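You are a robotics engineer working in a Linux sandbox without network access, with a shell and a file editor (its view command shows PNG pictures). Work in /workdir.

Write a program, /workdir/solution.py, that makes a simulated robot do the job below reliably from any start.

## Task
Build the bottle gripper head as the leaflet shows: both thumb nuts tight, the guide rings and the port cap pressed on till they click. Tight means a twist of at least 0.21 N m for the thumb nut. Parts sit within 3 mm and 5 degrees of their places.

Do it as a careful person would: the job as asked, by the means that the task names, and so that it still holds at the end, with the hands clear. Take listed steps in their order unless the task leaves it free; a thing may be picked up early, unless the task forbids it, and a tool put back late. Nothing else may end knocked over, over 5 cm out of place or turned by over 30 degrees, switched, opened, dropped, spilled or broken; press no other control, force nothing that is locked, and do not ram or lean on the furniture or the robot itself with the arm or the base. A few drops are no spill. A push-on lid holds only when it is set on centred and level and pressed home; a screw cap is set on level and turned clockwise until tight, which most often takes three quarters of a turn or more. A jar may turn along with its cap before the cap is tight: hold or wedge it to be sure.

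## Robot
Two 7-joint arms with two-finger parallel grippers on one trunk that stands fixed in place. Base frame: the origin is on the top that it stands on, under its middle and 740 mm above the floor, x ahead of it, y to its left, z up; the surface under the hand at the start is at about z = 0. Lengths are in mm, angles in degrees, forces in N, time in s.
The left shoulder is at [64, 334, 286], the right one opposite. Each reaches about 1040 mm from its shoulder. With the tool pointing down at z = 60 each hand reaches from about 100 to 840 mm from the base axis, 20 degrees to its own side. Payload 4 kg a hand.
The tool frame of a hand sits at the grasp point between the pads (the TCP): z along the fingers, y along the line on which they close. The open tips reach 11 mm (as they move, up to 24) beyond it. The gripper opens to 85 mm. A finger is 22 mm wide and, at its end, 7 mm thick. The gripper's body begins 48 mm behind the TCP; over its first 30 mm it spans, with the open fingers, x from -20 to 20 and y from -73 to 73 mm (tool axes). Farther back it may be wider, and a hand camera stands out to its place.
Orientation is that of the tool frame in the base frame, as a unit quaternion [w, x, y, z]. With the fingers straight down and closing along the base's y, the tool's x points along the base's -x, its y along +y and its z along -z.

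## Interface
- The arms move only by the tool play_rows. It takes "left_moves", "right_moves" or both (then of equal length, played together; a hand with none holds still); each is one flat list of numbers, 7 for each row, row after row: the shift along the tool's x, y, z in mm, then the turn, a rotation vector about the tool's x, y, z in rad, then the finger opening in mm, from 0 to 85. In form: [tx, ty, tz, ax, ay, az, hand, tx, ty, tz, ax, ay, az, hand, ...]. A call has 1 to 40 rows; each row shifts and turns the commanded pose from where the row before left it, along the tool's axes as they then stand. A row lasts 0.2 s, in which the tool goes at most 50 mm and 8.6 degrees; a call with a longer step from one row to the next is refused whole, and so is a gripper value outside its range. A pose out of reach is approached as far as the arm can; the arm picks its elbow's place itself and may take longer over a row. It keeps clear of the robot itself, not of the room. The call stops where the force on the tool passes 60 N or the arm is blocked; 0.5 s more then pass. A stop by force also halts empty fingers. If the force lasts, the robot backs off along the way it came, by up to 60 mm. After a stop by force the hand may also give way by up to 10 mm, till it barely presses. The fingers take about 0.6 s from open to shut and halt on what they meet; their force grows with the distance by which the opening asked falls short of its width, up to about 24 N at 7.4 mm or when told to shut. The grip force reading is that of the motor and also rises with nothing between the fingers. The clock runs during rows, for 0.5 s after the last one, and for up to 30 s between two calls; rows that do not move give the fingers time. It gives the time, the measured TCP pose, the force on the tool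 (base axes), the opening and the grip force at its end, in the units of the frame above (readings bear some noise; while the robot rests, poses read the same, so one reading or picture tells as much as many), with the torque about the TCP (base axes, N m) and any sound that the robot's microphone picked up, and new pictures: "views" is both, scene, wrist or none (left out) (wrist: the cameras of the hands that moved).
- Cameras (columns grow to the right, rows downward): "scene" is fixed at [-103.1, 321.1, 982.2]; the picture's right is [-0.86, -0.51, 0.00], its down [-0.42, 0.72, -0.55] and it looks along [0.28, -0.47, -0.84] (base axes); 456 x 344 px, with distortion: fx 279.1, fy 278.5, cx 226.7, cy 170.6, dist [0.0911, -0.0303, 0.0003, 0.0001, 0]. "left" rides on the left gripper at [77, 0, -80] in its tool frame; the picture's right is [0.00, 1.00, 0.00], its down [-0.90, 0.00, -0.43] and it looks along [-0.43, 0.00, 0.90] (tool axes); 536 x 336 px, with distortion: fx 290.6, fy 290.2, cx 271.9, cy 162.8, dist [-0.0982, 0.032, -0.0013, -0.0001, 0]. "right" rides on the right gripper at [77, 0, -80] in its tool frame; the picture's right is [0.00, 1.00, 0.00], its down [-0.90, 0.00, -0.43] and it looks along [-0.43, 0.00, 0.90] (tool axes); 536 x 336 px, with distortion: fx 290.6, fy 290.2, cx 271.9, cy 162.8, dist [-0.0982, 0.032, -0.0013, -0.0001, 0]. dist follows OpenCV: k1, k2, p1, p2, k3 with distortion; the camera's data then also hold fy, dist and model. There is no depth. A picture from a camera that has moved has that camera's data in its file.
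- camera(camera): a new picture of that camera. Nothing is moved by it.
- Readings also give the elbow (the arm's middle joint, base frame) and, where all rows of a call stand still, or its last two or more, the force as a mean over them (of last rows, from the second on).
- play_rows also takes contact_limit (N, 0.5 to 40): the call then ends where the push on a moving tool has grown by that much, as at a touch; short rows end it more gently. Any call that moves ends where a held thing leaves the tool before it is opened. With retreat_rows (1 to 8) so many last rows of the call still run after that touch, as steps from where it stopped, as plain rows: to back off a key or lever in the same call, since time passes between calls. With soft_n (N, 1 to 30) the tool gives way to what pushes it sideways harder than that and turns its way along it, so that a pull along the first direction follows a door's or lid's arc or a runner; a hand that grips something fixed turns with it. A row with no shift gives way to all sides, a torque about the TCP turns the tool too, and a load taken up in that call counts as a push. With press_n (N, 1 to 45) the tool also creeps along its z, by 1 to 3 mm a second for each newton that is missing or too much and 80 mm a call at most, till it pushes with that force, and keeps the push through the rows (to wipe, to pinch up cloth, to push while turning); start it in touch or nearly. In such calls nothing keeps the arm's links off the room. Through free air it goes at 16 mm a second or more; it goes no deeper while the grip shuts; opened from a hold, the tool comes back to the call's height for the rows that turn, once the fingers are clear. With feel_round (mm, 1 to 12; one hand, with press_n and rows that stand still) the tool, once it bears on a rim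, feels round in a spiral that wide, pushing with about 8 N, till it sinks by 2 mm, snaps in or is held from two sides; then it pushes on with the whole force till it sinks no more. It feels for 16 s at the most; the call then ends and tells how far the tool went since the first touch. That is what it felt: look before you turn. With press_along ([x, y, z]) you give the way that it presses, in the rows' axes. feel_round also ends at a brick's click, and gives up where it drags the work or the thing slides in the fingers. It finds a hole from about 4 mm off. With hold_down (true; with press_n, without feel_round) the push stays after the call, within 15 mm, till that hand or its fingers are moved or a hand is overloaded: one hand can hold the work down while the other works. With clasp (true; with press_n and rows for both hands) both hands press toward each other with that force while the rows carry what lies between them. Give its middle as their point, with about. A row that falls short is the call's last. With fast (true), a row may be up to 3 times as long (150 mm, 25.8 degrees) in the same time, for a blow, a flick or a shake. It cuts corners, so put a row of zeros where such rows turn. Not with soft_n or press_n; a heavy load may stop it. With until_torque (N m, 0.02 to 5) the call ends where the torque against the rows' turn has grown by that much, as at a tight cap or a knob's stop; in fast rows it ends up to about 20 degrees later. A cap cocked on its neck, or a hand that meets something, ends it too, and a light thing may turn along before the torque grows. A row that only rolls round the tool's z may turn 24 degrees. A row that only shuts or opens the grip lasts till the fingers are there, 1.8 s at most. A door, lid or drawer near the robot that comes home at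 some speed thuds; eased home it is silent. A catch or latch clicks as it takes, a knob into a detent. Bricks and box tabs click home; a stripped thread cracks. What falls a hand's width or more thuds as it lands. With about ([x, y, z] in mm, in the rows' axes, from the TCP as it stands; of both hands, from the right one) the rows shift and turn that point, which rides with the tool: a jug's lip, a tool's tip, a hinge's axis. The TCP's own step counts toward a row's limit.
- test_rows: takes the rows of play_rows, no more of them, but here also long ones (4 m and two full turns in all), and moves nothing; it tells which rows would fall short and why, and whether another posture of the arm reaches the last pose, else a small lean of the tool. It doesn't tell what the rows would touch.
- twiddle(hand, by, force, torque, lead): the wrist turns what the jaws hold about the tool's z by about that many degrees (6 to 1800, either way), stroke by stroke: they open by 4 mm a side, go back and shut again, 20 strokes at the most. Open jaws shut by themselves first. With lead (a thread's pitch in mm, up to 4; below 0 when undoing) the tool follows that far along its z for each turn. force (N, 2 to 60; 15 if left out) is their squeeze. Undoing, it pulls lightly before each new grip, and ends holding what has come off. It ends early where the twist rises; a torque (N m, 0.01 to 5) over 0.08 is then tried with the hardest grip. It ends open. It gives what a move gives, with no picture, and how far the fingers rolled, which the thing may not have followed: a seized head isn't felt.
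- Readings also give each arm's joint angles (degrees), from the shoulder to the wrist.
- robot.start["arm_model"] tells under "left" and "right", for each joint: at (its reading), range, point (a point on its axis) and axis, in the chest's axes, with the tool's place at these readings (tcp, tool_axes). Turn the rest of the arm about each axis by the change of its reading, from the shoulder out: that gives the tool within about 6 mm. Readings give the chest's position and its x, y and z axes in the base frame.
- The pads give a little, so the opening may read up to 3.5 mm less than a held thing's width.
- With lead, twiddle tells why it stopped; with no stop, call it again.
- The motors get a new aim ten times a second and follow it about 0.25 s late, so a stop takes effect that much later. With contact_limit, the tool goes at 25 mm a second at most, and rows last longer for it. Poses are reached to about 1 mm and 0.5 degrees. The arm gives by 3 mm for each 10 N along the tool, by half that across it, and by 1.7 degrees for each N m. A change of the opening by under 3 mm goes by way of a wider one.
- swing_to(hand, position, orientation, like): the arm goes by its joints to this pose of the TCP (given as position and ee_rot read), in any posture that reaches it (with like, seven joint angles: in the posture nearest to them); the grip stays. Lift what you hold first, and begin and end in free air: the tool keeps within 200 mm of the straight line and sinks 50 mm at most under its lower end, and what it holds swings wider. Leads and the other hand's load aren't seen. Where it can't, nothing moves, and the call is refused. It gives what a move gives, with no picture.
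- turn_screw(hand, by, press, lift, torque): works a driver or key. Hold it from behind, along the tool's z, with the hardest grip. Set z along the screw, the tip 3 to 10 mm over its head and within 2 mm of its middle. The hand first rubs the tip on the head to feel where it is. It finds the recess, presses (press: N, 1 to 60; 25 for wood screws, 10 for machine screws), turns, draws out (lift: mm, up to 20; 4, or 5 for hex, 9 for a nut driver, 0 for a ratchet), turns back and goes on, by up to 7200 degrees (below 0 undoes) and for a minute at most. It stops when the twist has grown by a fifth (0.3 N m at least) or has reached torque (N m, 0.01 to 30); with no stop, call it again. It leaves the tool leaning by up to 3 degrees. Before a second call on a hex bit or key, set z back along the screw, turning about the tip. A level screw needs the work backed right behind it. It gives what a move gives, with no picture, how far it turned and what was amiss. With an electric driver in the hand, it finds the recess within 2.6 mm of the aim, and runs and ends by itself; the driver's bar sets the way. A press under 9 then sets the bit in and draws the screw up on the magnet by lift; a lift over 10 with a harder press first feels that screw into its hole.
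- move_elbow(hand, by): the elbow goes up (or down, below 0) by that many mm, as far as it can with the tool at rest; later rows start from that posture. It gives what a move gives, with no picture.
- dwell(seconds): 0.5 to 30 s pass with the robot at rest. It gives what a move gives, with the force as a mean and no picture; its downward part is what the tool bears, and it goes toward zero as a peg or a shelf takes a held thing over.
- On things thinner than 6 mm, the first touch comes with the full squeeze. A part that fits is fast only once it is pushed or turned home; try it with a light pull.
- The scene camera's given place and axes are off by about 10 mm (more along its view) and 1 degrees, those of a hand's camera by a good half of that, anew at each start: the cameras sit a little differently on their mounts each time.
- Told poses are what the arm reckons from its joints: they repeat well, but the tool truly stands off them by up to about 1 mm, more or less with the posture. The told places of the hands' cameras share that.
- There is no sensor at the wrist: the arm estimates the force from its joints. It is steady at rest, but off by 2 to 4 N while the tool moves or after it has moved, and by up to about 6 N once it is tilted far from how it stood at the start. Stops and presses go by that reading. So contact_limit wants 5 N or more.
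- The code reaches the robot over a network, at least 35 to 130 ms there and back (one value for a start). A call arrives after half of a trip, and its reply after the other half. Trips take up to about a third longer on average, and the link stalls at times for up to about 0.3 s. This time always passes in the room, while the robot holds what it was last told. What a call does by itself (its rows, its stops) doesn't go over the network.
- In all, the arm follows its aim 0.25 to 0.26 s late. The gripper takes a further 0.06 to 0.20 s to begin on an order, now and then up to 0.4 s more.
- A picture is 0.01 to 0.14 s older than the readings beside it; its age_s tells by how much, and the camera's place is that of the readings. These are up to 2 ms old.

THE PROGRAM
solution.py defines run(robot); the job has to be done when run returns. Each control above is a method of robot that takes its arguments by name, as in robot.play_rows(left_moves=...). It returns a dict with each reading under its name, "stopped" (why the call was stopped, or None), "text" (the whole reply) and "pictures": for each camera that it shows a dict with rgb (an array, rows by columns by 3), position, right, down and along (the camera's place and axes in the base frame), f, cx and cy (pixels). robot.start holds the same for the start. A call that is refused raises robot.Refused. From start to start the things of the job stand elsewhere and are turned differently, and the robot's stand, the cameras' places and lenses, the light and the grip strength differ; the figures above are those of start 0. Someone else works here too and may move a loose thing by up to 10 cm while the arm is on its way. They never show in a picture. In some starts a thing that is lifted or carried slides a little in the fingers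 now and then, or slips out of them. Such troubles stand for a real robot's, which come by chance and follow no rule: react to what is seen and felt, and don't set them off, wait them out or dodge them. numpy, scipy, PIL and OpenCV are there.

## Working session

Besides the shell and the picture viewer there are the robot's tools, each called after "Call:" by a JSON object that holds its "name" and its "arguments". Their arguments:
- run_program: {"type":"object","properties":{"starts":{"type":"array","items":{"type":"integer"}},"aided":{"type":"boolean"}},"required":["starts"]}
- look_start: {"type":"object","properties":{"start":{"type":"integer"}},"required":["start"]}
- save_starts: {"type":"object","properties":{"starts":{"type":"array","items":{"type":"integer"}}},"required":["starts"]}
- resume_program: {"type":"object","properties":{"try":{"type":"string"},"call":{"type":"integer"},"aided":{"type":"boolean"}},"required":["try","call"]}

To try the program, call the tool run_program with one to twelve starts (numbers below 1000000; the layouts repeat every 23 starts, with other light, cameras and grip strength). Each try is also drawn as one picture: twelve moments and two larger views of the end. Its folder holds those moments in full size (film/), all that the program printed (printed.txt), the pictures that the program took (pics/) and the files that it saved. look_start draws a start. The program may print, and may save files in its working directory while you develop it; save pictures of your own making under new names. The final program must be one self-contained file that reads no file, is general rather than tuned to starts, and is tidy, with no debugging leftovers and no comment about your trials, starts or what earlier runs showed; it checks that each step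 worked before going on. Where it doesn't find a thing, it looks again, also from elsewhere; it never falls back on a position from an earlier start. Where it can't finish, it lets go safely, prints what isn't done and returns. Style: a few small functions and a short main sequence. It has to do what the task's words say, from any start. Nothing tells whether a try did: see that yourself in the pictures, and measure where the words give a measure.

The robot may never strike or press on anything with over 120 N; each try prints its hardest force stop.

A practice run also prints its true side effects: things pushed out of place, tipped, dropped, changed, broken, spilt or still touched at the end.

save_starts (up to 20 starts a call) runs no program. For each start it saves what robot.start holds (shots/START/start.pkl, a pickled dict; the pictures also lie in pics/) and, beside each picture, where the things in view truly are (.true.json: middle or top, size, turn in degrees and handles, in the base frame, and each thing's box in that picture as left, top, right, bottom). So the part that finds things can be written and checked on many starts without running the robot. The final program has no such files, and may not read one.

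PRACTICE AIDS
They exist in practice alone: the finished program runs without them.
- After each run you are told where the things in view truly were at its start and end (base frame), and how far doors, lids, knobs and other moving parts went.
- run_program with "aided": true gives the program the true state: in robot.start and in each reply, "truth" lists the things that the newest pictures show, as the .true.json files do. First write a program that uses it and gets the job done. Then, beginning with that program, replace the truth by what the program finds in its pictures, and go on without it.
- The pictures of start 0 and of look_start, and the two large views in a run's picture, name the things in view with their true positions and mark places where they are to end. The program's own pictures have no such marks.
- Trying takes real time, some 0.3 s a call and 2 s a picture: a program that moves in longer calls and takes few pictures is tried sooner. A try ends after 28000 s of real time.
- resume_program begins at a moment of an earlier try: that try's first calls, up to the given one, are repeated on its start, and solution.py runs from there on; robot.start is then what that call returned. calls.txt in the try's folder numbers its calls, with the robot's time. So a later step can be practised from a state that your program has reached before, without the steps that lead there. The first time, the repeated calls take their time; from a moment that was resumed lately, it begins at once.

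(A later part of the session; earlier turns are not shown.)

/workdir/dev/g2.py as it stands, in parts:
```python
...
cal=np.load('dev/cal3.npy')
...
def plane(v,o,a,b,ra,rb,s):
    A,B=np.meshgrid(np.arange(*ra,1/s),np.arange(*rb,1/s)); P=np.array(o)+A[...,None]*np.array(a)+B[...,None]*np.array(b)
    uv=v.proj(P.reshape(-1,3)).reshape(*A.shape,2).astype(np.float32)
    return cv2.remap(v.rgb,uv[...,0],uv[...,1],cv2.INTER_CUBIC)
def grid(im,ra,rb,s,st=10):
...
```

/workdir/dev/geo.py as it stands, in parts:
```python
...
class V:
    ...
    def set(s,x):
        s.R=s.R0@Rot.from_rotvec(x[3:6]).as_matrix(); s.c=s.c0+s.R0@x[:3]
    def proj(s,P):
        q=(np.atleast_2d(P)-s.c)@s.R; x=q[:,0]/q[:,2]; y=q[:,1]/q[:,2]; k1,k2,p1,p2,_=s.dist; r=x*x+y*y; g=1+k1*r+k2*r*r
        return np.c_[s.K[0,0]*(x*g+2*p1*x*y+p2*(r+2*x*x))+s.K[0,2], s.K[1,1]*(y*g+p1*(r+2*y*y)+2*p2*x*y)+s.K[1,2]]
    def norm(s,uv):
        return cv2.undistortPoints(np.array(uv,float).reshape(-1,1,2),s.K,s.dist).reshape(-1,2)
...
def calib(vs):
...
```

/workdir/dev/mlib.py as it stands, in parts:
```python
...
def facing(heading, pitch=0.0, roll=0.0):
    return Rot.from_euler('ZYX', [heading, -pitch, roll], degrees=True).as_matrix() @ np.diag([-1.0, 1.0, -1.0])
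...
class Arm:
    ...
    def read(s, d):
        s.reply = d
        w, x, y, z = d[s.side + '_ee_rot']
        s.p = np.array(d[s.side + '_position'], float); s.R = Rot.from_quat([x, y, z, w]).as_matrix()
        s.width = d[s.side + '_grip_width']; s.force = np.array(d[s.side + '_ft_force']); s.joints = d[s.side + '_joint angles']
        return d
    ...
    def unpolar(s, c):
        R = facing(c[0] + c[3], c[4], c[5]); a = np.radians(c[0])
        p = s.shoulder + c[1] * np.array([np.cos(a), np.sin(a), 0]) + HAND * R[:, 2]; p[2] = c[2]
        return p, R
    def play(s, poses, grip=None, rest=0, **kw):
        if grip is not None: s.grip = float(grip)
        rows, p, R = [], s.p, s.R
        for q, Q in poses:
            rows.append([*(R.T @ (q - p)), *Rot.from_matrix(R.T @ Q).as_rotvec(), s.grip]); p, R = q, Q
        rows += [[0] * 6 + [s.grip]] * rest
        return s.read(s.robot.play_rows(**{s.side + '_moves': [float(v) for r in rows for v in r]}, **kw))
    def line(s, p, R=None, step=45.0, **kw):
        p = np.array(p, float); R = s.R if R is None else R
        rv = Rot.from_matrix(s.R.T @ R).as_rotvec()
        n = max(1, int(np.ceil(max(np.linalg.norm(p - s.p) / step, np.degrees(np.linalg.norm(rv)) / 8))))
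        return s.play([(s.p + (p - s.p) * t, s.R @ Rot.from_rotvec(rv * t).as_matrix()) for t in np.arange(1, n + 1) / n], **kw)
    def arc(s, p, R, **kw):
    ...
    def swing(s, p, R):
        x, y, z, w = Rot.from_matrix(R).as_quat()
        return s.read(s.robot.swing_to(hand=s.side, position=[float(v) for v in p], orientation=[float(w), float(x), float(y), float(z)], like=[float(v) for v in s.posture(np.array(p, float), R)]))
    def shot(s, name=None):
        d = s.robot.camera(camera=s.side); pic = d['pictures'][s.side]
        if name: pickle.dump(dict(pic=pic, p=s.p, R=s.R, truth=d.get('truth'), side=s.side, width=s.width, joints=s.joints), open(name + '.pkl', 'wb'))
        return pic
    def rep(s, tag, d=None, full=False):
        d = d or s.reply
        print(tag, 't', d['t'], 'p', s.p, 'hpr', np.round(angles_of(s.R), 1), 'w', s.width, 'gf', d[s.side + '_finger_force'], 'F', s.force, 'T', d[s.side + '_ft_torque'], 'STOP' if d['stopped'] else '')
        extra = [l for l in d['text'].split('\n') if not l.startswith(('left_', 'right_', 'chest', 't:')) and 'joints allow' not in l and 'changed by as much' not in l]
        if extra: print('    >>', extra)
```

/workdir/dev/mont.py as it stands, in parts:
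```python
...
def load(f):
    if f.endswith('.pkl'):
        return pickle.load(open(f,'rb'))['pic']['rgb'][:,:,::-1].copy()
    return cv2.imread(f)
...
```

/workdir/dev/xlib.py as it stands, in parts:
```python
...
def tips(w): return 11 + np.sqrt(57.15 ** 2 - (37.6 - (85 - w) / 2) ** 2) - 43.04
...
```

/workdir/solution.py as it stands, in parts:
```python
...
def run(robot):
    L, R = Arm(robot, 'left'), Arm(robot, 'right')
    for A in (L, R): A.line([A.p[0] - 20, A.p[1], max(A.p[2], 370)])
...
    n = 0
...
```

```bash
cd /workdir && cut -c1-230 runs/015_start3/printed.txt | head -60
```

```text
down t 378.6 p [ 378.8 -211.6   60.5] hpr [-160.1   -0.1   -0.3] w 59.6 gf 0.0 F [ 0.8 -0.4 -0.4] T [-0.01, 0.09, 0.03] 
grip t 380.4 p [ 378.7 -211.6   60.4] hpr [-160.1   -0.1   -0.3] w 36.4 gf 40.9 F [ 0.4 -0.8 -0.6] T [0.04, -0.03, 0.01] 
aim [ 264.8 -183.1  148.5]
put t 389.4 p [ 265.5 -182.9  146.1] hpr [-179.9   -0.1   -0.1] w 36.4 gf 40.5 F [ 0.7 -1.4 -0.2] T [0.15, 0.08, -0.03] STOP
rubber liner [([264.0, -183.0, 111.0], 0)]
rubber liner [([264.0, -183.0, 97.0], 0)]
down t 400.3 p [ 373.1 -494.6   59.5] hpr [160.1  -0.    0.1] w 59.2 gf 0.1 F [ 1.  -1.2 -0.3] T [0.08, 0.12, -0.08] 
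grip t 402.1 p [ 373.1 -494.7   59.8] hpr [160.1  -0.    0. ] w 36.0 gf 15.8 F [ 1.  -1.7 -1.2] T [0.16, 0.12, -0.14] 
aim [ 264.8 -100.6  148.5]
put t 412.4 p [ 265.1 -100.7  146.4] hpr [-159.9   -0.2    0.2] w 36.0 gf 15.6 F [ 2.1 -0.4  0.5] T [0.04, 0.25, 0.04] 
rubber liner [([264.0, -183.0, 97.0], 0), ([265.0, -101.0, 112.0], 0)]
rubber liner [([264.0, -183.0, 97.0], 0), ([265.0, -101.0, 97.0], 0)]
down t 421.6 p [ 415.3 -347.1   35.1] hpr [179.7   0.   -0.1] w 44.4 gf 0.0 F [-0.4 -0.3  0.8] T [0.01, -0.16, -0.03] 
grip t 423.2 p [ 415.3 -347.1   35.2] hpr [179.7  -0.    0. ] w 21.6 gf 41.0 F [ 0.4  0.6 -0.7] T [-0.1, -0.04, -0.01] 
aim [ 202.8 -100.6   68.8]
put t 434.0 p [199.9 -99.   92. ] hpr [-99.4  -0.8   1.6] w 21.6 gf 41.2 F [-0.8 -2.2  4. ] T [0.38, -0.02, -0.09] STOP
port cap [([201.0, -98.0, 69.0], 2)]
press10 t 435.7 p [199.6 -98.7  90.2] hpr [-99.3  -0.9   2.1] w 21.6 gf 40.9 F [-3.9 -1.6  9.2] T [0.24, -0.37, 0.03] 
port cap [([201.0, -97.0, 68.0], 2)]
press15 t 437.4 p [198.6 -97.8  86.8] hpr [-99.1  -1.2   2.5] w 21.6 gf 40.3 F [-7.  -0.9 12.4] T [0.22, -0.73, 0.01] 
port cap [([200.0, -96.0, 64.0], 3)]
press20 t 439.1 p [197.8 -97.6  83.8] hpr [-99.1  -1.1   2.9] w 21.6 gf 41.4 F [-9.9 -1.4 16.5] T [0.42, -1.13, 0.09] 
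port cap [([199.0, -96.0, 61.0], 3)]
press25 t 440.8 p [197.8 -97.1  82.4] hpr [-99.1  -1.3   3.2] w 21.6 gf 40.9 F [-11.6  -0.9  23.1] T [0.28, -1.07, 0.13] 
port cap [([199.0, -96.0, 60.0], 3)]
press30 t 442.5 p [197.7 -96.8  82. ] hpr [-99.2  -1.5   3.2] w 21.6 gf 40.5 F [-11.6   1.7  30. ] T [-0.05, -1.27, 0.08] 
port cap [([199.0, -95.0, 59.0], 4)]
down t 454.7 p [ 216.9 -578.3   28.4] hpr [129.8   0.1  -0.3] w 76.8 gf 0.1 F [ 0.8 -0.6 -0.4] T [0.01, 0.09, -0.08] 
grip t 456.4 p [ 216.9 -578.2   28.6] hpr [129.8   0.1  -0.3] w 53.2 gf 40.3 F [ 1.4 -0.5 -1.1] T [-0.01, 0.12, -0.12] 
aim [ 264.8 -183.1  141.5]
put t 465.5 p [ 264.2 -183.2  144. ] hpr [179.9   0.3  -0.1] w 53.2 gf 40.3 F [ 1.4 -1.2 -0.7] T [0.21, 0.34, -0.09] STOP
    >> ['heard: snap']
guide ring [([265.0, -183.0, 125.0], 0)]
press10 t 467.2 p [ 264.6 -183.   143.9] hpr [179.9   0.5   0. ] w 53.2 gf 40.8 F [ 0.  -1.9  8.9] T [0.17, 0.48, -0.1] 
guide ring [([266.0, -183.0, 125.0], 0)]
press15 t 468.9 p [ 264.7 -182.9  143.9] hpr [179.9   0.5   0. ] w 53.2 gf 40.8 F [-0.9 -1.9 12.5] T [0.08, 0.47, -0.11] 
guide ring [([266.0, -183.0, 125.0], 0)]
press20 t 470.6 p [ 264.8 -182.7  143.8] hpr [179.9   0.5   0. ] w 53.2 gf 41.0 F [-3.1 -1.9 19. ] T [0.03, 0.39, -0.12] 
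guide ring [([266.0, -183.0, 125.0], 0)]
press25 t 472.3 p [ 265.  -182.6  143.8] hpr [179.9   0.6  -0.1] w 53.2 gf 40.7 F [-4.2 -1.7 25.4] T [-0.03, 0.4, -0.08] 
guide ring [([266.0, -183.0, 125.0], 0)]
press30 t 474.0 p [ 265.1 -182.4  143.7] hpr [180.    0.5   0. ] w 53.2 gf 40.8 F [-6.4 -2.  29.2] T [0.08, 0.25, -0.13] 
guide ring [([266.0, -182.0, 125.0], 1)]
```

```bash
cd /workdir
cat > dev/x8.py <<'E'
def run(robot):
    L, R = Arm(robot, 'left'), Arm(robot, 'right')
    for A in (L, R): A.line([A.p[0] - 20, A.p[1], max(A.p[2], 370)])
    R.swing(np.array([330., -130, 330]), facing(180)); 
    L.swing(*L.unpolar([-20, 330, 450, 180, 0, 0]))
    Q = facing(-60, 64.5)
    cam = np.array([330 - 130, -130 + 225., 400.])
    L.swing(cam - Q @ [77, 0, -80], Q); L.rep('L')
    n = 0
    for h in (210, 120):
        R.arc(np.array([330., -130, 330]), facing(h))
        for w in (85, 40, 10):
            R.play([], grip=w, rest=4); pic = L.shot()
            pickle.dump(dict(pic=pic, p=R.p, R=R.R, w=R.width), open(f'h{n}.pkl', 'wb')); n += 1
E
cat dev/mlib.py dev/xlib.py dev/x8.py > solution.py
python3 - <<'E'
import json,numpy as np
t=json.load(open('dev/truth.json'))
J=('buffer ring','gripper bell','thumb nut','rubber liner','guide ring','port cap')
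def boxd(o,p):
    a=np.radians(o['yaw']); d=np.array(p[:2])-o['centre'][:2]; q=np.abs([d[0]*np.cos(a)+d[1]*np.sin(a),-d[0]*np.sin(a)+d[1]*np.cos(a)])-np.array(o['size'][:2])/2
    return np.linalg.norm(np.maximum(q,0))+min(q.max(),0)
for k,T in t.items():
    P=[o for o in T if o['name'] in J]
    g=lambda n:[min((round(boxd(o,p['centre'])-p['size'][0]/2),p['name'][-5:]) for p in P) for o in T if o['name']==n]
    pp=min((round(np.hypot(*(np.array(a['centre'])-b['centre'])[:2])-a['size'][0]/2-b['size'][0]/2)) for a in P for b in P if a is not b)
    print(k,'part-part',pp,'leaf',g('leaflet'),'plate',g('clamp plate'),'mask',g('dust mask'),'gog',g('safety goggles'),[o['name'] for o in T if o['name'] not in J+('leaflet','clamp plate','dust mask','safety goggles')])
print([(o['name'],o['size']) for o in t['3'] if o['name'] in('dust mask','safety goggles')],[(o['name'],o['size']) for o in t['0'] if o['name'] in('dust mask','safety goggles')])
E
```

```text
0 part-part 37 leaf [(129, ' ring')] plate [(34, ' ring')] mask [(152, ' bell')] gog [(175, 'b nut')] []
1 part-part 37 leaf [(43, 'liner')] plate [(78, ' bell')] mask [] gog [(62, ' ring')] []
2 part-part 42 leaf [(40, ' bell')] plate [(32, 'b nut')] mask [(148, ' bell')] gog [(159, 'liner')] ['miniature bottle']
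3 part-part 40 leaf [(69, 'liner')] plate [(31, ' ring')] mask [(319, ' ring')] gog [] []
4 part-part 46 leaf [(43, 'liner')] plate [(28, 'b nut')] mask [(42, ' bell')] gog [] []
5 part-part 31 leaf [] plate [(21, ' bell')] mask [(123, ' bell')] gog [] []
6 part-part 33 leaf [(61, 'liner')] plate [(48, 't cap')] mask [(123, ' ring')] gog [(158, 'liner')] ['miniature bottle']
7 part-part 43 leaf [(88, 'b nut')] plate [(48, 'b nut')] mask [] gog [] []
8 part-part 45 leaf [(52, 'liner')] plate [(-47, ' ring')] mask [] gog [] []
9 part-part 54 leaf [(29, 'b nut')] plate [(22, 't cap')] mask [(134, ' bell')] gog [] []
10 part-part 52 leaf [(119, 't cap')] plate [(33, 't cap')] mask [(102, ' ring')] gog [] []
11 part-part 37 leaf [(48, 'b nut')] plate [(61, ' ring')] mask [] gog [(93, 'liner')] []
12 part-part 29 leaf [(44, 'b nut')] plate [(82, 'b nut')] mask [(106, ' ring')] gog [] []
13 part-part 50 leaf [(32, 'liner')] plate [(19, ' ring')] mask [(46, ' bell')] gog [] []
14 part-part 31 leaf [(32, 'b nut')] plate [(62, ' ring')] mask [(289, ' bell')] gog [] []
15 part-part 30 leaf [(44, 'liner')] plate [(31, ' ring')] mask [(90, ' ring')] gog [(88, 'liner')] []
16 part-part 27 leaf [(53, ' ring')] plate [(54, ' bell')] mask [(105, ' bell')] gog [] ['miniature bottle', 'miniature bottle']
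17 part-part 42 leaf [(60, 'liner')] plate [(91, ' bell')] mask [] gog [] []
18 part-part 46 leaf [] plate [(10, ' ring')] mask [] gog [] []
19 part-part 40 leaf [] plate [(15, ' ring')] mask [] gog [] []
20 part-part 47 leaf [] plate [(28, 'liner')] mask [] gog [] []
21 part-part 34 leaf [] plate [(11, ' ring')] mask [] gog [] []
22 part-part 37 leaf [(71, ' ring')] plate [(-40, ' ring')] mask [(84, ' ring')] gog [] []
[('dust mask', [122.0, 116.0, 63.0])] [('dust mask', [122.0, 116.0, 63.0]), ('safety goggles', [164.0, 159.0, 76.0])]
```

Call:
{"name": "run_program", "arguments": {"starts": [3], "aided": true}}

```text
start 3: the program ran to its end; ended at 46 s after 19 calls; force stops 0; side effects: none; picture: runs/016_start3/film.png
truly, at the start (base frame, mm): buffer ring middle [180.0, 265.0, 4.0], turned 107.0 degrees; gripper bell middle [172.0, -55.0, 35.0], turned -14.0 degrees; rubber liner middle [18.0, -476.0, 26.0], turned -127.0 degrees; buffer ring middle [179.0, 398.0, 4.0], turned 176.0 degrees; gripper bell middle [209.0, 157.0, 35.0], turned -178.0 degrees; rubber liner middle [378.0, -212.0, 26.0], turned -90.0 degrees; buffer ring middle [323.0, -39.0, 4.0], turned 70.0 degrees; gripper bell middle [64.0, 115.0, 35.0], turned 53.0 degrees; rubber liner middle [373.0, -494.0, 26.0], turned 148.0 degrees; clamp plate middle [404.0, 22.0, 17.0], turned -91.0 degrees; guide ring middle [217.0, -579.0, 10.0], turned -96.0 degrees; guide ring middle [257.0, -305.0, 10.0], turned -104.0 degrees; thumb nut middle [192.0, -419.0, 14.0], turned 143.0 degrees; thumb nut middle [304.0, -471.0, 14.0], turned -156.0 degrees; port cap middle [416.0, -347.0, 12.0], turned 169.0 degrees; leaflet middle [555.0, -15.0, 133.0], turned -88.0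 degrees
truly, at the end (base frame, mm): buffer ring middle [180.0, 265.0, 4.0], turned 107.0 degrees; gripper bell middle [172.0, -55.0, 35.0], turned -14.0 degrees; rubber liner middle [18.0, -476.0, 26.0], turned -127.0 degrees; buffer ring middle [179.0, 398.0, 4.0], turned 176.0 degrees; gripper bell middle [209.0, 157.0, 35.0], turned -178.0 degrees; rubber liner middle [378.0, -212.0, 26.0], turned -90.0 degrees; buffer ring middle [323.0, -39.0, 4.0], turned 70.0 degrees; gripper bell middle [64.0, 115.0, 35.0], turned 53.0 degrees; rubber liner middle [373.0, -494.0, 26.0], turned 148.0 degrees; clamp plate middle [404.0, 22.0, 17.0], turned -91.0 degrees; guide ring middle [117.0, -239.0, 10.0], turned -169.0 degrees; guide ring middle [217.0, -579.0, 10.0], turned -96.0 degrees; guide ring middle [257.0, -305.0, 10.0], turned -104.0 degrees; thumb nut middle [192.0, -419.0, 14.0], turned 143.0 degrees; thumb nut middle [304.0, -471.0, 14.0], turned -156.0 degrees; port cap middle [416.0, -347.0, 12.0], turned 169.0 degrees
L t 29.0 p [253.3   3.8 435.2] hpr [-60.3  64.5   0. ] w 85.2 gf 0.0 F [ 2.4  0.9 -0.1] T [-0.33, 0.04, -0.21]
```

```bash
cd /workdir && cat > /tmp/h.py <<'E'
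import sys; sys.path.insert(0,'dev')
from g2 import *
ims=[]
for n in range(6):
    v=V(f'runs/016_start3/h{n}.pkl'); v.set(cal[0]); p,R=v.d['p'],v.d['R']
    a=R[:,0] if n<3 else R[:,1]
    im=plane(v,p,a,R[:,2],(-110,130),(-260,40),2.4)
    im=(255*(im/255.)**.55).astype(np.uint8)
    ims.append(grid(im,(-110,130),(-260,40),2.4,20))
cv2.imwrite('view/a.png',np.vstack([np.hstack(ims[:3]),np.hstack(ims[3:])])[:,:,::-1])
E
python3 /tmp/h.py
```

```text
(no output)
```

View /workdir/view/a.png

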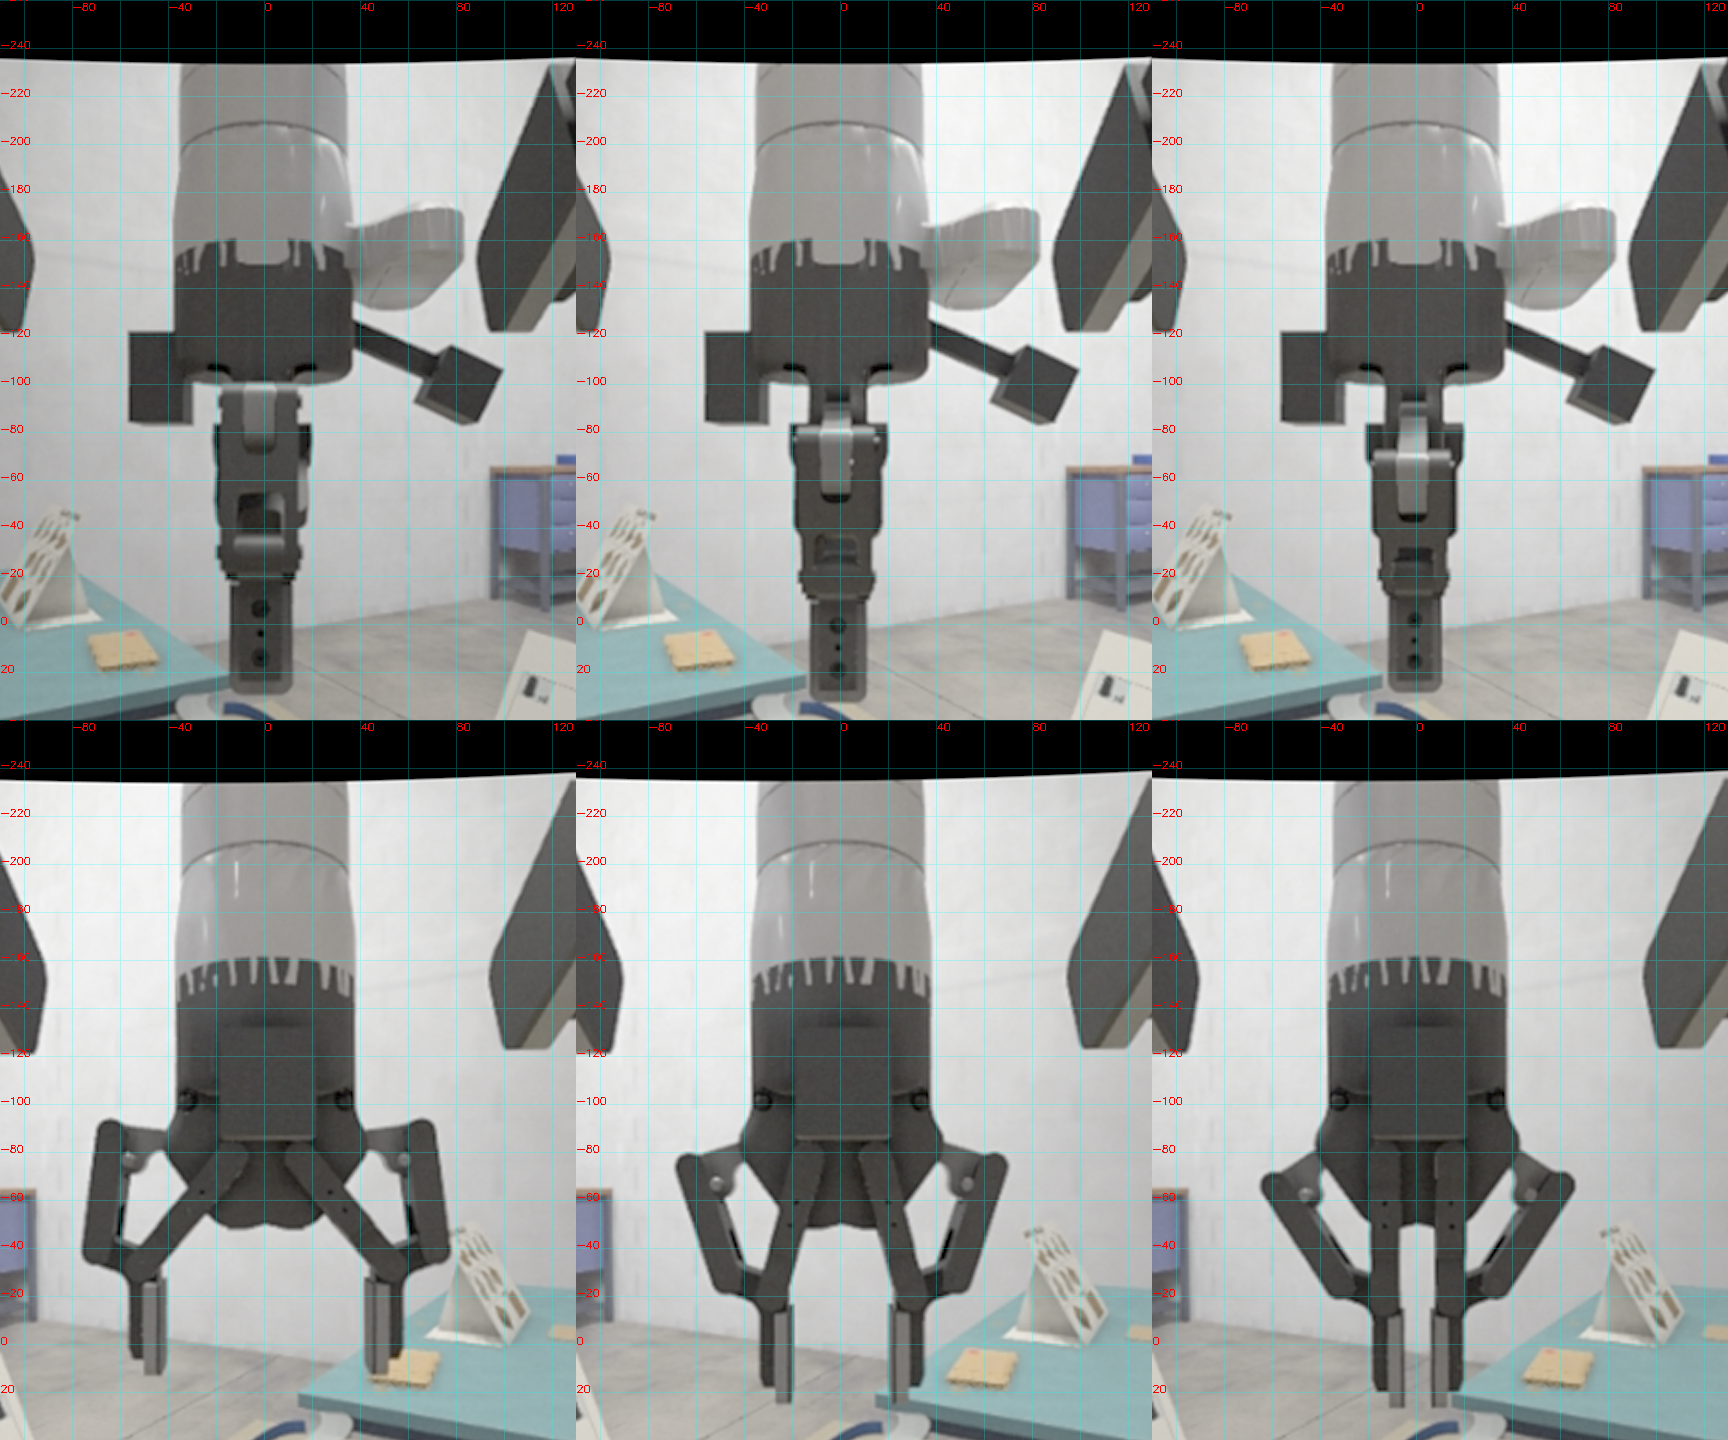

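```bash
cd /workdir
cat > dev/p0_head.py <<'E'
import cv2
import numpy as np
from scipy.optimize import least_squares
from scipy.spatial.transform import Rotation

UP = np.array([0.0, 0.0, 1.0])


def unit(v):
    return v / (np.linalg.norm(v, axis=-1, keepdims=True) + 1e-9)


def turn(axes, angles):
    return Rotation.from_euler(axes, angles, degrees=True).as_matrix()


def wrap(angle):
    return (angle + 180.0) % 360.0 - 180.0
E
cat > /tmp/c1.py <<'E'
import sys; sys.path.insert(0,'dev')
from geo import *
import time,io,contextlib
out={}
for k in range(23):
    d=glob.glob(f'runs/00[678]_start{k}')[0]
    for s in 'lr':
        vs=[V(f'{d}/s{s}{i}.pkl') for i in range(8)]
        b=io.StringIO(); t=time.time()
        with contextlib.redirect_stdout(b): x=calib(vs)
        L=b.getvalue().split('\n'); print(k,s,L[3],L[4][:60],round(time.time()-t,1))
        out[k,s]=x
pickle.dump(out,open('/tmp/cal.pkl','wb'))
E
python3 -c "
import numpy as np; np.set_printoptions(precision=2,suppress=True); exec(open('/tmp/c1.py').read()); print(np.load('dev/cal3.npy')*[1,1,1,57.3,57.3,57.3])" | cut -c1-140
```

```text
0 l 1.0 153 [-5.09  1.28 -4.27] [-0.05  0.3   0.24] 0.32781156112645865 sd [0.11 0.32 0.82 0.03 0.01 0.04] 0.7
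0 r 1.0 305 [2.02 4.03 1.01] [-0.19 -0.64  0.04] 0.2160768463824678 sd [0.25 0.41 0.61 0.04 0.02 0.02] 0.7
1 l 1.0 199 [-1.75 -6.3  -1.6 ] [ 0.01  0.29 -0.12] 0.2750027858297157 sd [0.26 0.46 0.61 0.04 0.03 0.03] 0.6
1 r 1.0 144 [-2.33  0.28  0.89] [-0.7  -0.23 -0.55] 0.3115506890054893 sd [0.29 0.9  1.37 0.05 0.03 0.05] 0.8
2 l 1.0 155 [ 0.01  2.31 -2.12] [ 0.67  0.16 -0.79] 0.26537987174963484 sd [0.2  0.38 0.92 0.02 0.02 0.03] 0.7
2 r 1.0 242 [ 3.32 -0.68  6.77] [-0.2   0.2   0.62] 0.22014097265697102 sd [0.11 0.46 0.69 0.03 0.01 0.03] 0.7
3 l 1.0 205 [ 2.56  1.14 -5.33] [ 0.    0.18 -0.06] 0.2530720070844843 sd [0.16 0.46 0.66 0.03 0.02 0.02] 0.6
3 r 1.0 157 [ 6.29 -0.71 -5.61] [0.46 0.19 0.27] 0.16759030455490465 sd [0.31 0.3  0.58 0.02 0.03 0.02] 0.8
4 l 1.0 254 [ 8.58 -0.59 -1.26] [-0.22 -0.06 -0.05] 0.22117783716637968 sd [0.38 0.53 0.64 0.04 0.04 0.02] 0.6
4 r 1.0 167 [ 0.55 -7.5  -0.28] [ 0.21  0.04 -0.07] 0.31254157012552547 sd [0.43 1.1  1.16 0.07 0.04 0.04] 0.7
5 l 1.0 275 [ 0.44 -2.28 13.64] [ 0.25 -0.26  0.47] 0.21248494710466842 sd [0.1  0.47 0.81 0.03 0.01 0.02] 0.6
5 r 1.0 260 [ 0.89  0.09 -0.84] [-0.16  0.12 -0.2 ] 0.17894042603068366 sd [0.29 0.59 0.71 0.04 0.02 0.02] 0.6
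6 l 1.0 114 [-11.29  -2.47  12.87] [ 0.1   0.8  -0.14] 0.3015520194215876 sd [0.46 0.8  1.13 0.05 0.03 0.04] 0.7
6 r 1.0 250 [ 4.13 -1.73  8.29] [0.28 0.11 0.14] 0.26057415849475807 sd [0.36 0.72 0.93 0.05 0.03 0.03] 0.7
7 l 1.0 221 [-1.33  2.12  5.19] [-0.62  0.43 -0.16] 0.2521583560923037 sd [0.4  0.3  1.09 0.02 0.03 0.03] 0.6
7 r 1.0 306 [-4.32  0.42  9.62] [ 0.01 -0.12  0.09] 0.157783463690184 sd [0.18 0.58 0.79 0.04 0.02 0.02] 0.9
8 l 1.0 316 [-2.24 -1.03 -3.02] [0.04 0.17 0.22] 0.1848928551434204 sd [0.29 0.51 0.68 0.03 0.03 0.03] 0.6
8 r 1.0 211 [-3.91 -4.67 22.68] [-0.13  0.5  -0.09] 0.23740720123120132 sd [0.13 0.38 1.05 0.03 0.01 0.03] 0.9
9 l 1.0 127 [ 2.84 -3.22  4.88] [0.33 1.14 0.02] 0.46514213498232426 sd [0.22 1.1  1.6  0.08 0.03 0.04] 0.8
9 r 1.0 128 [-2.54  1.36 -6.22] [0.24 0.2  0.32] 0.31090071010965015 sd [0.18 0.57 1.07 0.04 0.02 0.04] 0.8
10 l 1.0 124 [-3.3   7.39 -7.32] [ 1.02  0.36 -0.47] 0.3269062169009196 sd [0.19 0.65 1.32 0.05 0.02 0.03] 1.0
10 r 1.0 127 [-2.46 -3.04 10.49] [0.58 0.47 0.09] 0.2345980300462062 sd [0.26 0.72 1.11 0.05 0.03 0.03] 0.9
11 l 1.0 143 [7.69 2.65 7.31] [-0.24  0.27  0.  ] 0.18885266493209527 sd [0.34 0.71 0.98 0.04 0.02 0.02] 0.5
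11 r 1.0 229 [-4.54 -2.15  6.37] [0.17 0.27 0.54] 0.20095426835500824 sd [0.26 0.39 0.62 0.03 0.03 0.02] 0.6
12 l 1.0 155 [-0.78 -0.96  4.  ] [-0.5   0.27 -0.33] 0.29363743457151825 sd [0.09 0.3  0.64 0.02 0.01 0.02] 0.6
12 r 1.0 197 [ 2.23 -4.86 -5.05] [-0.33 -0.07  0.07] 0.24911977725403694 sd [0.09 0.36 0.65 0.02 0.01 0.02] 0.7
13 l 1.0 217 [-1.53 -0.47  0.1 ] [0.03 0.51 0.33] 0.20562693134103152 sd [0.11 0.28 0.59 0.03 0.02 0.03] 0.8
13 r 1.0 108 [ 4.83 -2.52 15.93] [-0.16  0.63 -0.19] 0.33716584538324657 sd [0.23 1.08 1.25 0.08 0.02 0.04] 0.8
14 l 1.0 129 [ -1.85   6.81 -14.94] [-0.14  0.06 -0.46] 0.2820395530762368 sd [0.12 0.49 0.92 0.03 0.02 0.03] 0.6
14 r 1.0 258 [ 2.58  3.67 16.56] [ 0.43 -0.21  0.34] 0.30048435807717677 sd [0.49 0.51 0.72 0.04 0.05 0.02] 0.9
15 l 1.0 173 [-4.75  4.5  -0.01] [ 0.23  0.06 -0.09] 0.21579590680409216 sd [0.36 0.66 0.95 0.04 0.03 0.03] 0.6
15 r 1.0 214 [ 1.06  8.15 -3.71] [0.64 0.33 0.56] 0.2633708822447329 sd [0.31 0.45 0.73 0.04 0.03 0.03] 0.9
16 l 1.0 135 [-0.01  0.57 -4.26] [ 0.01 -0.26  0.42] 0.3462586433621478 sd [0.32 0.36 0.82 0.03 0.03 0.04] 0.8
16 r 1.0 342 [7.11 3.52 1.  ] [ 0.19 -0.17  0.58] 0.16983642620211187 sd [0.25 0.39 0.59 0.03 0.02 0.02] 0.7
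17 l 1.0 195 [ 1.7   6.94 -7.48] [0.39 0.25 0.16] 0.20559998352789585 sd [0.1  0.45 0.64 0.03 0.02 0.03] 0.6
17 r 1.0 162 [-4.49  0.89  8.06] [-0.42  0.27  0.54] 0.16819735303541267 sd [0.21 0.59 0.85 0.04 0.02 0.03] 0.8
18 l 1.0 259 [-5.48  2.71  0.55] [-0.3   0.11 -0.4 ] 0.21279232472525272 sd [0.44 0.65 0.98 0.04 0.04 0.03] 0.7
18 r 1.0 146 [10.3  11.76 -7.56] [ 0.68 -0.48 -0.3 ] 0.3154894369918581 sd [0.28 0.5  0.85 0.04 0.03 0.03] 1.4
19 l 1.0 218 [-2.56 -6.21 -5.04] [-0.36  0.17 -0.37] 0.22022416038083237 sd [0.08 0.24 0.54 0.02 0.01 0.02] 0.6
19 r 1.0 131 [-1.53  2.    6.2 ] [ 0.27 -0.12  0.3 ] 0.28435941348328636 sd [0.46 1.13 1.21 0.07 0.04 0.05] 0.8
20 l 1.0 185 [-1.69  1.21 -1.74] [ 0.33  0.3  -0.05] 0.23506989363041655 sd [0.12 0.52 0.67 0.05 0.02 0.03] 0.6
20 r 1.0 140 [  6.52   8.87 -13.71] [ 0.42 -0.29  0.94] 0.22782931518340543 sd [0.14 0.33 1.01 0.03 0.01 0.04] 0.7
21 l 1.0 197 [ 3.95 -6.88  1.29] [-0.72 -0.71  0.28] 0.35522387200834216 sd [0.19 0.64 0.96 0.05 0.02 0.03] 0.9
21 r 1.0 157 [ 4.41 -0.92 -9.12] [-0.59 -0.07  0.37] 0.27855072848971785 sd [0.41 0.52 0.97 0.04 0.03 0.03] 0.9
22 l 1.0 130 [-0.55 -2.16  2.38] [0.26 0.19 0.28] 0.32217654288687614 sd [0.39 0.62 1.33 0.03 0.03 0.02] 0.8
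22 r 1.0 203 [ -6.18 -13.83  -2.09] [-1.17  0.58 -0.41] 0.4683679667144892 sd [0.26 0.56 1.   0.04 0.02 0.04] 0.7
[[ 2.41  0.29 -4.33 -0.1   0.23 -0.05]
 [ 4.75 -0.9  -6.89  0.43  0.37  0.19]]
```

```bash
cd /workdir && cat > /tmp/h.py <<'E'
import sys; sys.path.insert(0,'dev')
from g2 import *
ims=[]
for s,c in zip('lr',cal):
    vs=[V(f'runs/006_start3/s{s}{i}.pkl') for i in range(8)]
    v=vs[0]; v.set(c); p,R=v.d['p'],v.d['R']; print(v.d['width'])
    im=np.mean([w.rgb for w in vs],0); im=(255*(im/160.).clip(0,1)**.7).astype(np.uint8)
    z=6; row=[]
    for sg,x0 in ((-1,60),(1,330)):
        cr=cv2.resize(im[195:336,x0:x0+150],None,fx=z,fy=z,interpolation=cv2.INTER_CUBIC)
        for x in (-11,11):
            for y in (42.6,49.6):
                for zz in (11,-26.5):
                    u=(v.proj(p+R@[x,sg*y,zz])[0]-[x0,195]+.5)*z-.5
                    cv2.circle(cr,tuple(int(round(a)) for a in u),2,(255,0,0),-1)
        row.append(cr)
    ims.append(np.hstack(row))
cv2.imwrite('view/a.png',np.vstack(ims)[:,:,::-1])
E
python3 /tmp/h.py
```

```text
85.2
85.2
```

View /workdir/view/a.png

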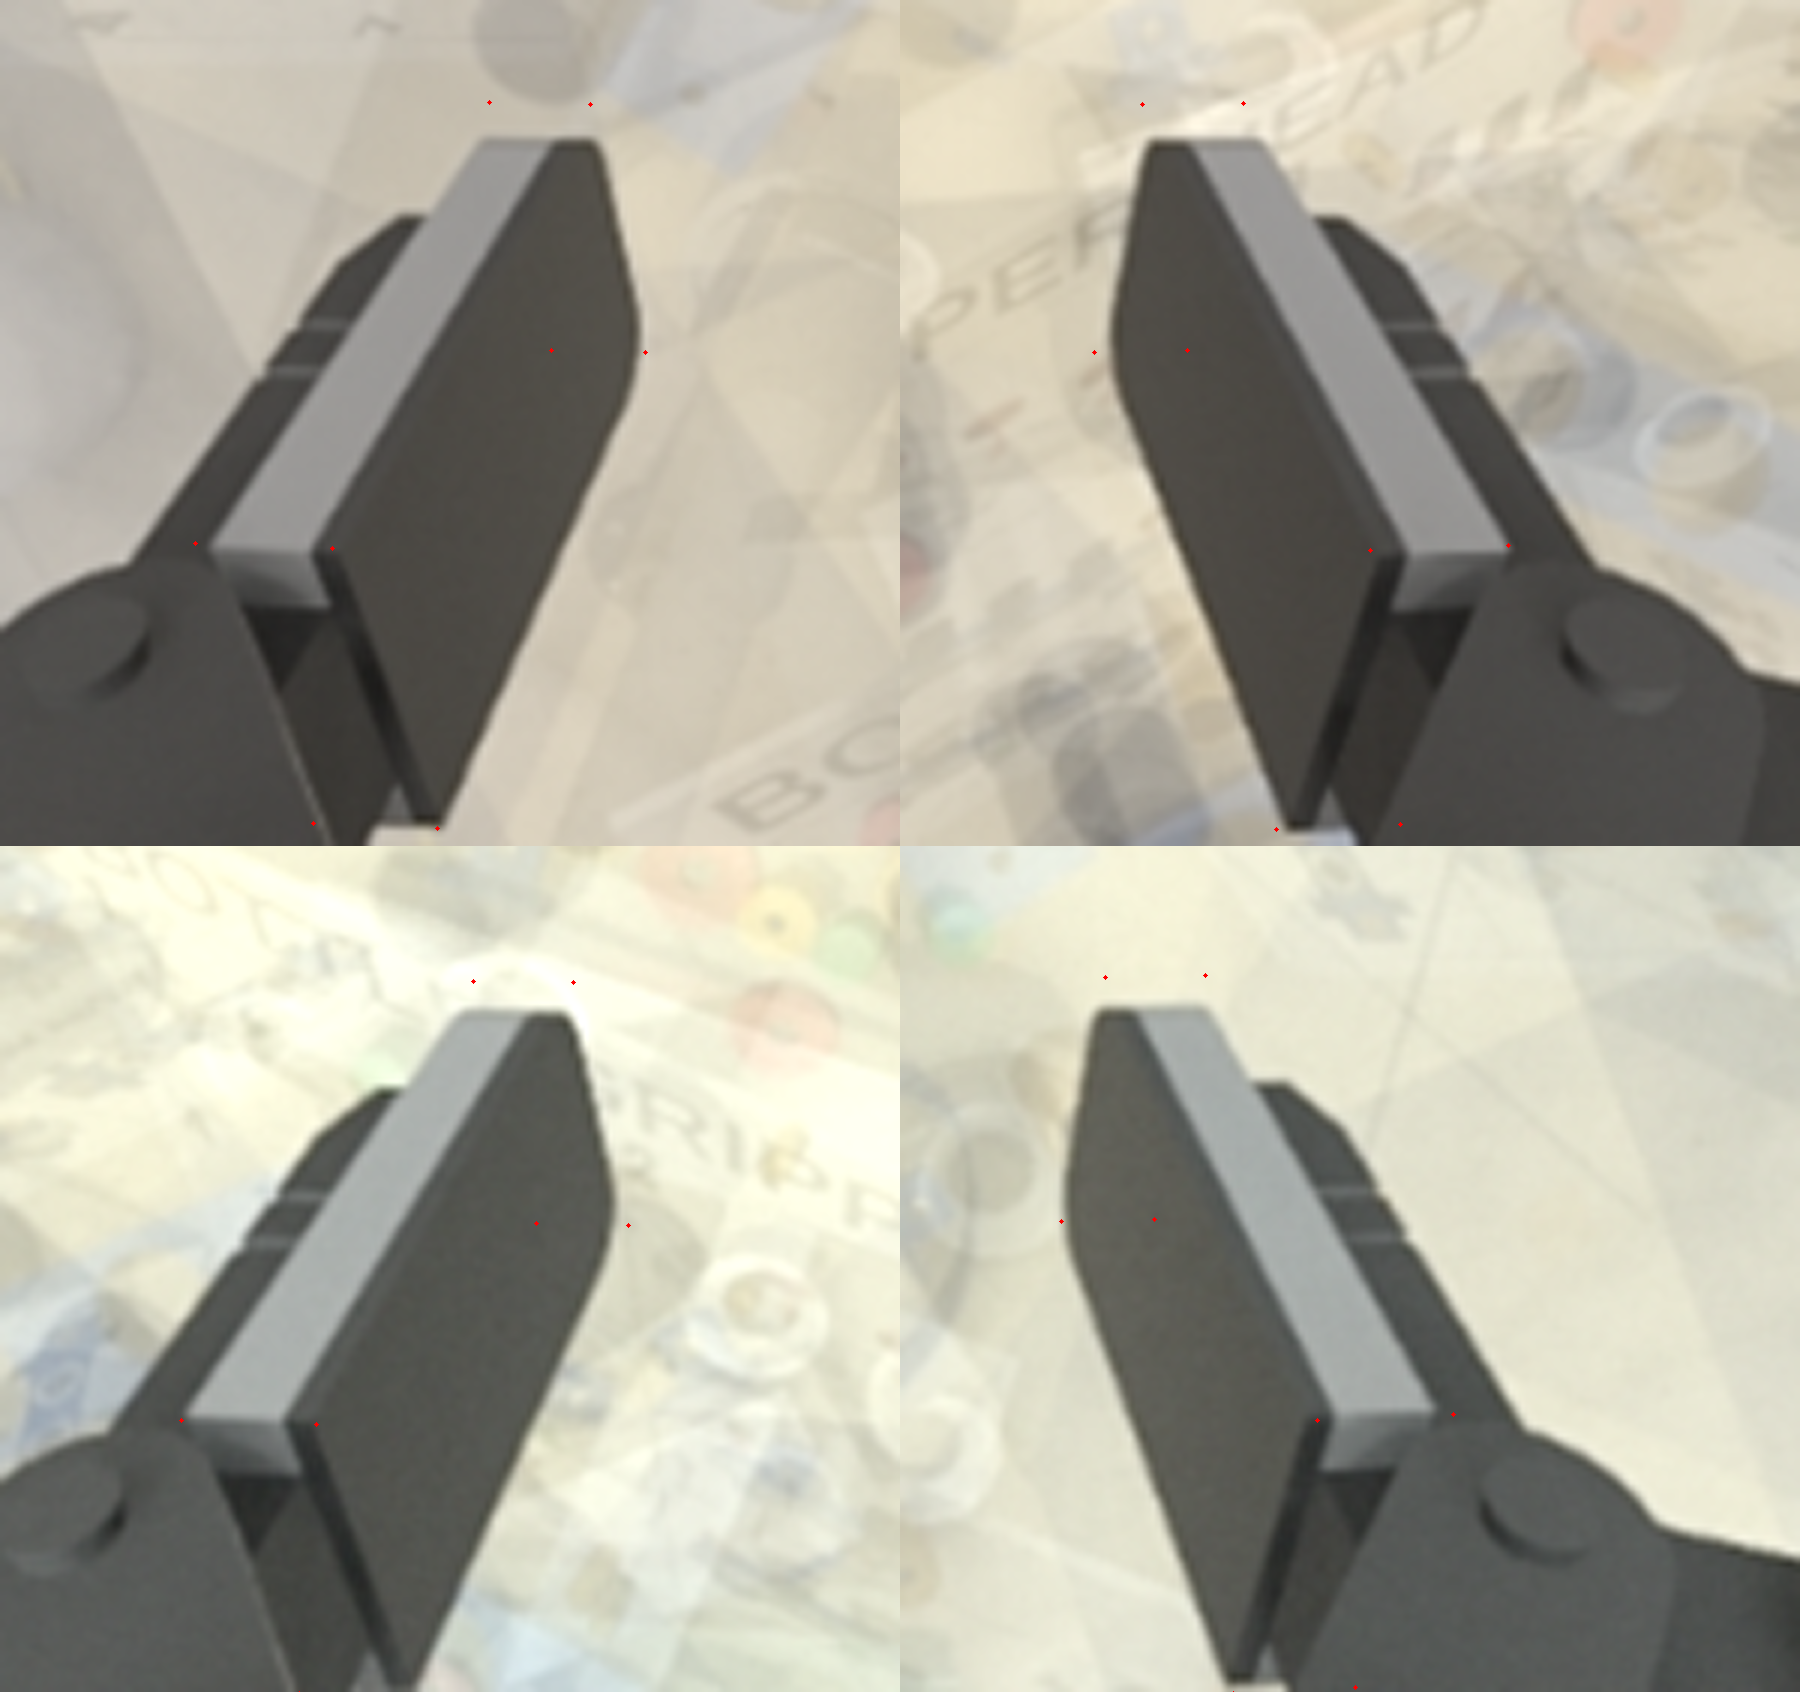

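```bash
cd /workdir && cat > /tmp/c2.py <<'E'
import sys; sys.path.insert(0,'dev')
from geo import *
import json
np.set_printoptions(precision=2,suppress=True,linewidth=200)
T=json.load(open('dev/truth.json')); cal=pickle.load(open('/tmp/cal.pkl','rb'))
G={'buffer ring':(14,8),'gripper bell':(21,70),'thumb nut':(9,28),'rubber liner':(16.8,51),'guide ring':(25,20),'port cap':(5,24)}
D={n:[] for n in list(G)+['table','clamp plate','leaflet']}
th=np.linspace(0,6.28,12,endpoint=False)
for k in range(23):
    d=glob.glob(f'runs/00[678]_start{k}')[0]
    for s in 'lr':
        vs=[V(f'{d}/s{s}{i}.pkl') for i in range(8)]; tab=[]
        g=np.mgrid[100:450:15,-350:350:15,0:1].reshape(3,-1).T
        def col(v,P):
            uv=v.proj(P); q=(P-v.c)@v.R; ok=(q[:,2]>50)&(np.abs(q[:,0]/q[:,2])<1.1)&(uv[:,0]>0)&(uv[:,0]<535)&(uv[:,1]>0)&(uv[:,1]<335)&~((uv[:,1]>205)&(np.abs(uv[:,0]-272)>80))
            u=np.round(uv[ok]).astype(int); return v.rgb[u[:,1],u[:,0]].astype(float)
        for v in vs: v.set(cal[k,s]); tab.append(col(v,g))
        t=np.median(np.vstack(tab),0)
        if k<8: print(k,s,t,[int(np.median(a[:,1])) for a in tab if len(a)>150])
        D['table'].append(np.vstack(tab)[::10]/t)
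        for v in vs:
            for o in T[str(k)]:
                if o['name'] in G:
                    r,h=G[o['name']]; c=np.array(o['centre']); P=np.c_[c[0]+r*np.cos(th),c[1]+r*np.sin(th),h+0*th]
                    if o['name'] in('gripper bell','rubber liner','thumb nut','port cap'): P=np.c_[c[0]+.4*r*np.cos(th),c[1]+.4*r*np.sin(th),h*.6+0*th]
                    D[o['name']].append(col(v,P)/t)
                if o['name']=='clamp plate':
                    a=np.radians(o['yaw']); D[o['name']].append(col(v,np.array(o['centre'])+np.outer([-125,-41,41,125],[np.cos(a),np.sin(a),0]))/t)
im=np.full((900,1800,3),255,np.uint8)
C={'buffer ring':(255,0,0),'gripper bell':(0,0,0),'thumb nut':(140,120,0),'rubber liner':(255,140,0),'guide ring':(200,0,200),'port cap':(0,170,0),'table':(170,170,170),'clamp plate':(0,0,255)}
for n in ['table']+list(G)+['clamp plate']:
    a=np.vstack(D[n]); l=np.log(a+.05); f=np.c_[l[:,0]-l[:,1],l[:,2]-l[:,1],l[:,1]]
    print(n,len(a),np.percentile(f,[10,25,50,75,90],axis=0).T.ravel())
    for x,y,z in f[::max(1,len(f)//2500)]:
        cv2.circle(im,(int(400+x*280),int(350-y*280)),1,C[n],-1); cv2.circle(im,(int(1400+y*280),int(250-z*230)),1,C[n],-1)
for i in np.arange(-1.5,1.6,.5):
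    cv2.putText(im,str(i),(int(400+i*280),890),0,.4,(0,0,0)); cv2.putText(im,str(i),(0,int(350-i*280)),0,.4,(0,0,0)); cv2.putText(im,str(i),(int(1400+i*280),890),0,.4,(0,0,0)); cv2.putText(im,str(i-1),(900,int(250-(i-1)*230)),0,.4,(0,0,0))
cv2.imwrite('view/a.png',im[:,:,::-1])
E
python3 /tmp/c2.py
```

```text
0 l [182. 167. 129.] [167, 169, 152, 166, 175]
0 r [167. 147. 117.] [166, 143, 151, 131, 135, 162, 150]
1 l [142. 120.  96.] [130, 117, 115, 105, 132]
1 r [181. 157. 129.] [159, 163, 152, 158, 148, 156, 173]
2 l [185. 170. 138.] [175, 163, 153, 175, 189]
2 r [196. 181. 150.] [173, 151, 176, 186, 191]
3 l [134. 125. 105.] [131, 126, 111, 96, 139, 134]
3 r [152. 151. 128.] [143, 140, 152, 154, 151]
4 l [147. 131.  98.] [142, 137, 124, 89, 136, 123]
4 r [153. 138. 104.] [143, 136, 138, 132, 153]
5 l [169. 147. 114.] [152, 148, 145, 121]
5 r [199. 179. 145.] [180, 169, 175, 180, 182]
6 l [150. 129. 101.] [130, 125, 123, 149, 155]
6 r [187. 164. 130.] [155, 140, 161, 168, 175]
7 l [141. 135. 105.] [137, 133, 138, 131, 131, 146]
7 r [159. 148. 124.] [105, 154, 133, 147, 153, 150]
table 16592 [-0.07 -0.01 -0.    0.01  0.02 -0.05 -0.03 -0.01  0.02  0.16 -0.48 -0.14  0.05  0.12  0.2 ]
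buffer ring 4185 [ 0.73  0.77  0.81  0.84  0.87 -0.02  0.    0.02  0.04  0.06 -0.91 -0.65 -0.56 -0.5  -0.44]
gripper bell 3843 [-0.07 -0.05 -0.03  0.    0.04  0.    0.05  0.11  0.15  0.17 -2.5  -1.61 -1.19 -0.92 -0.63]
thumb nut 3035 [ 0.03  0.15  0.19  0.22  0.27 -1.33 -0.95 -0.83 -0.73 -0.44 -0.98 -0.55 -0.33 -0.04  0.28]
rubber liner 4231 [ 0.01  0.14  0.24  0.32  0.43 -1.22 -0.91 -0.72 -0.28  0.   -1.67 -1.16 -0.46 -0.15  0.02]
guide ring 4225 [-0.09 -0.07 -0.06 -0.04 -0.03  0.08  0.1   0.12  0.14  0.16  0.05  0.3   0.42  0.5   0.55]
port cap 1672 [-0.78 -0.73 -0.65 -0.56 -0.5  -0.33 -0.3  -0.26 -0.2  -0.16 -0.21  0.09  0.16  0.23  0.29]
clamp plate 539 [-0.51 -0.45 -0.39 -0.33 -0.26  0.51  0.57  0.63  0.68  0.72 -0.38 -0.23 -0.12 -0.04  0.05]
```

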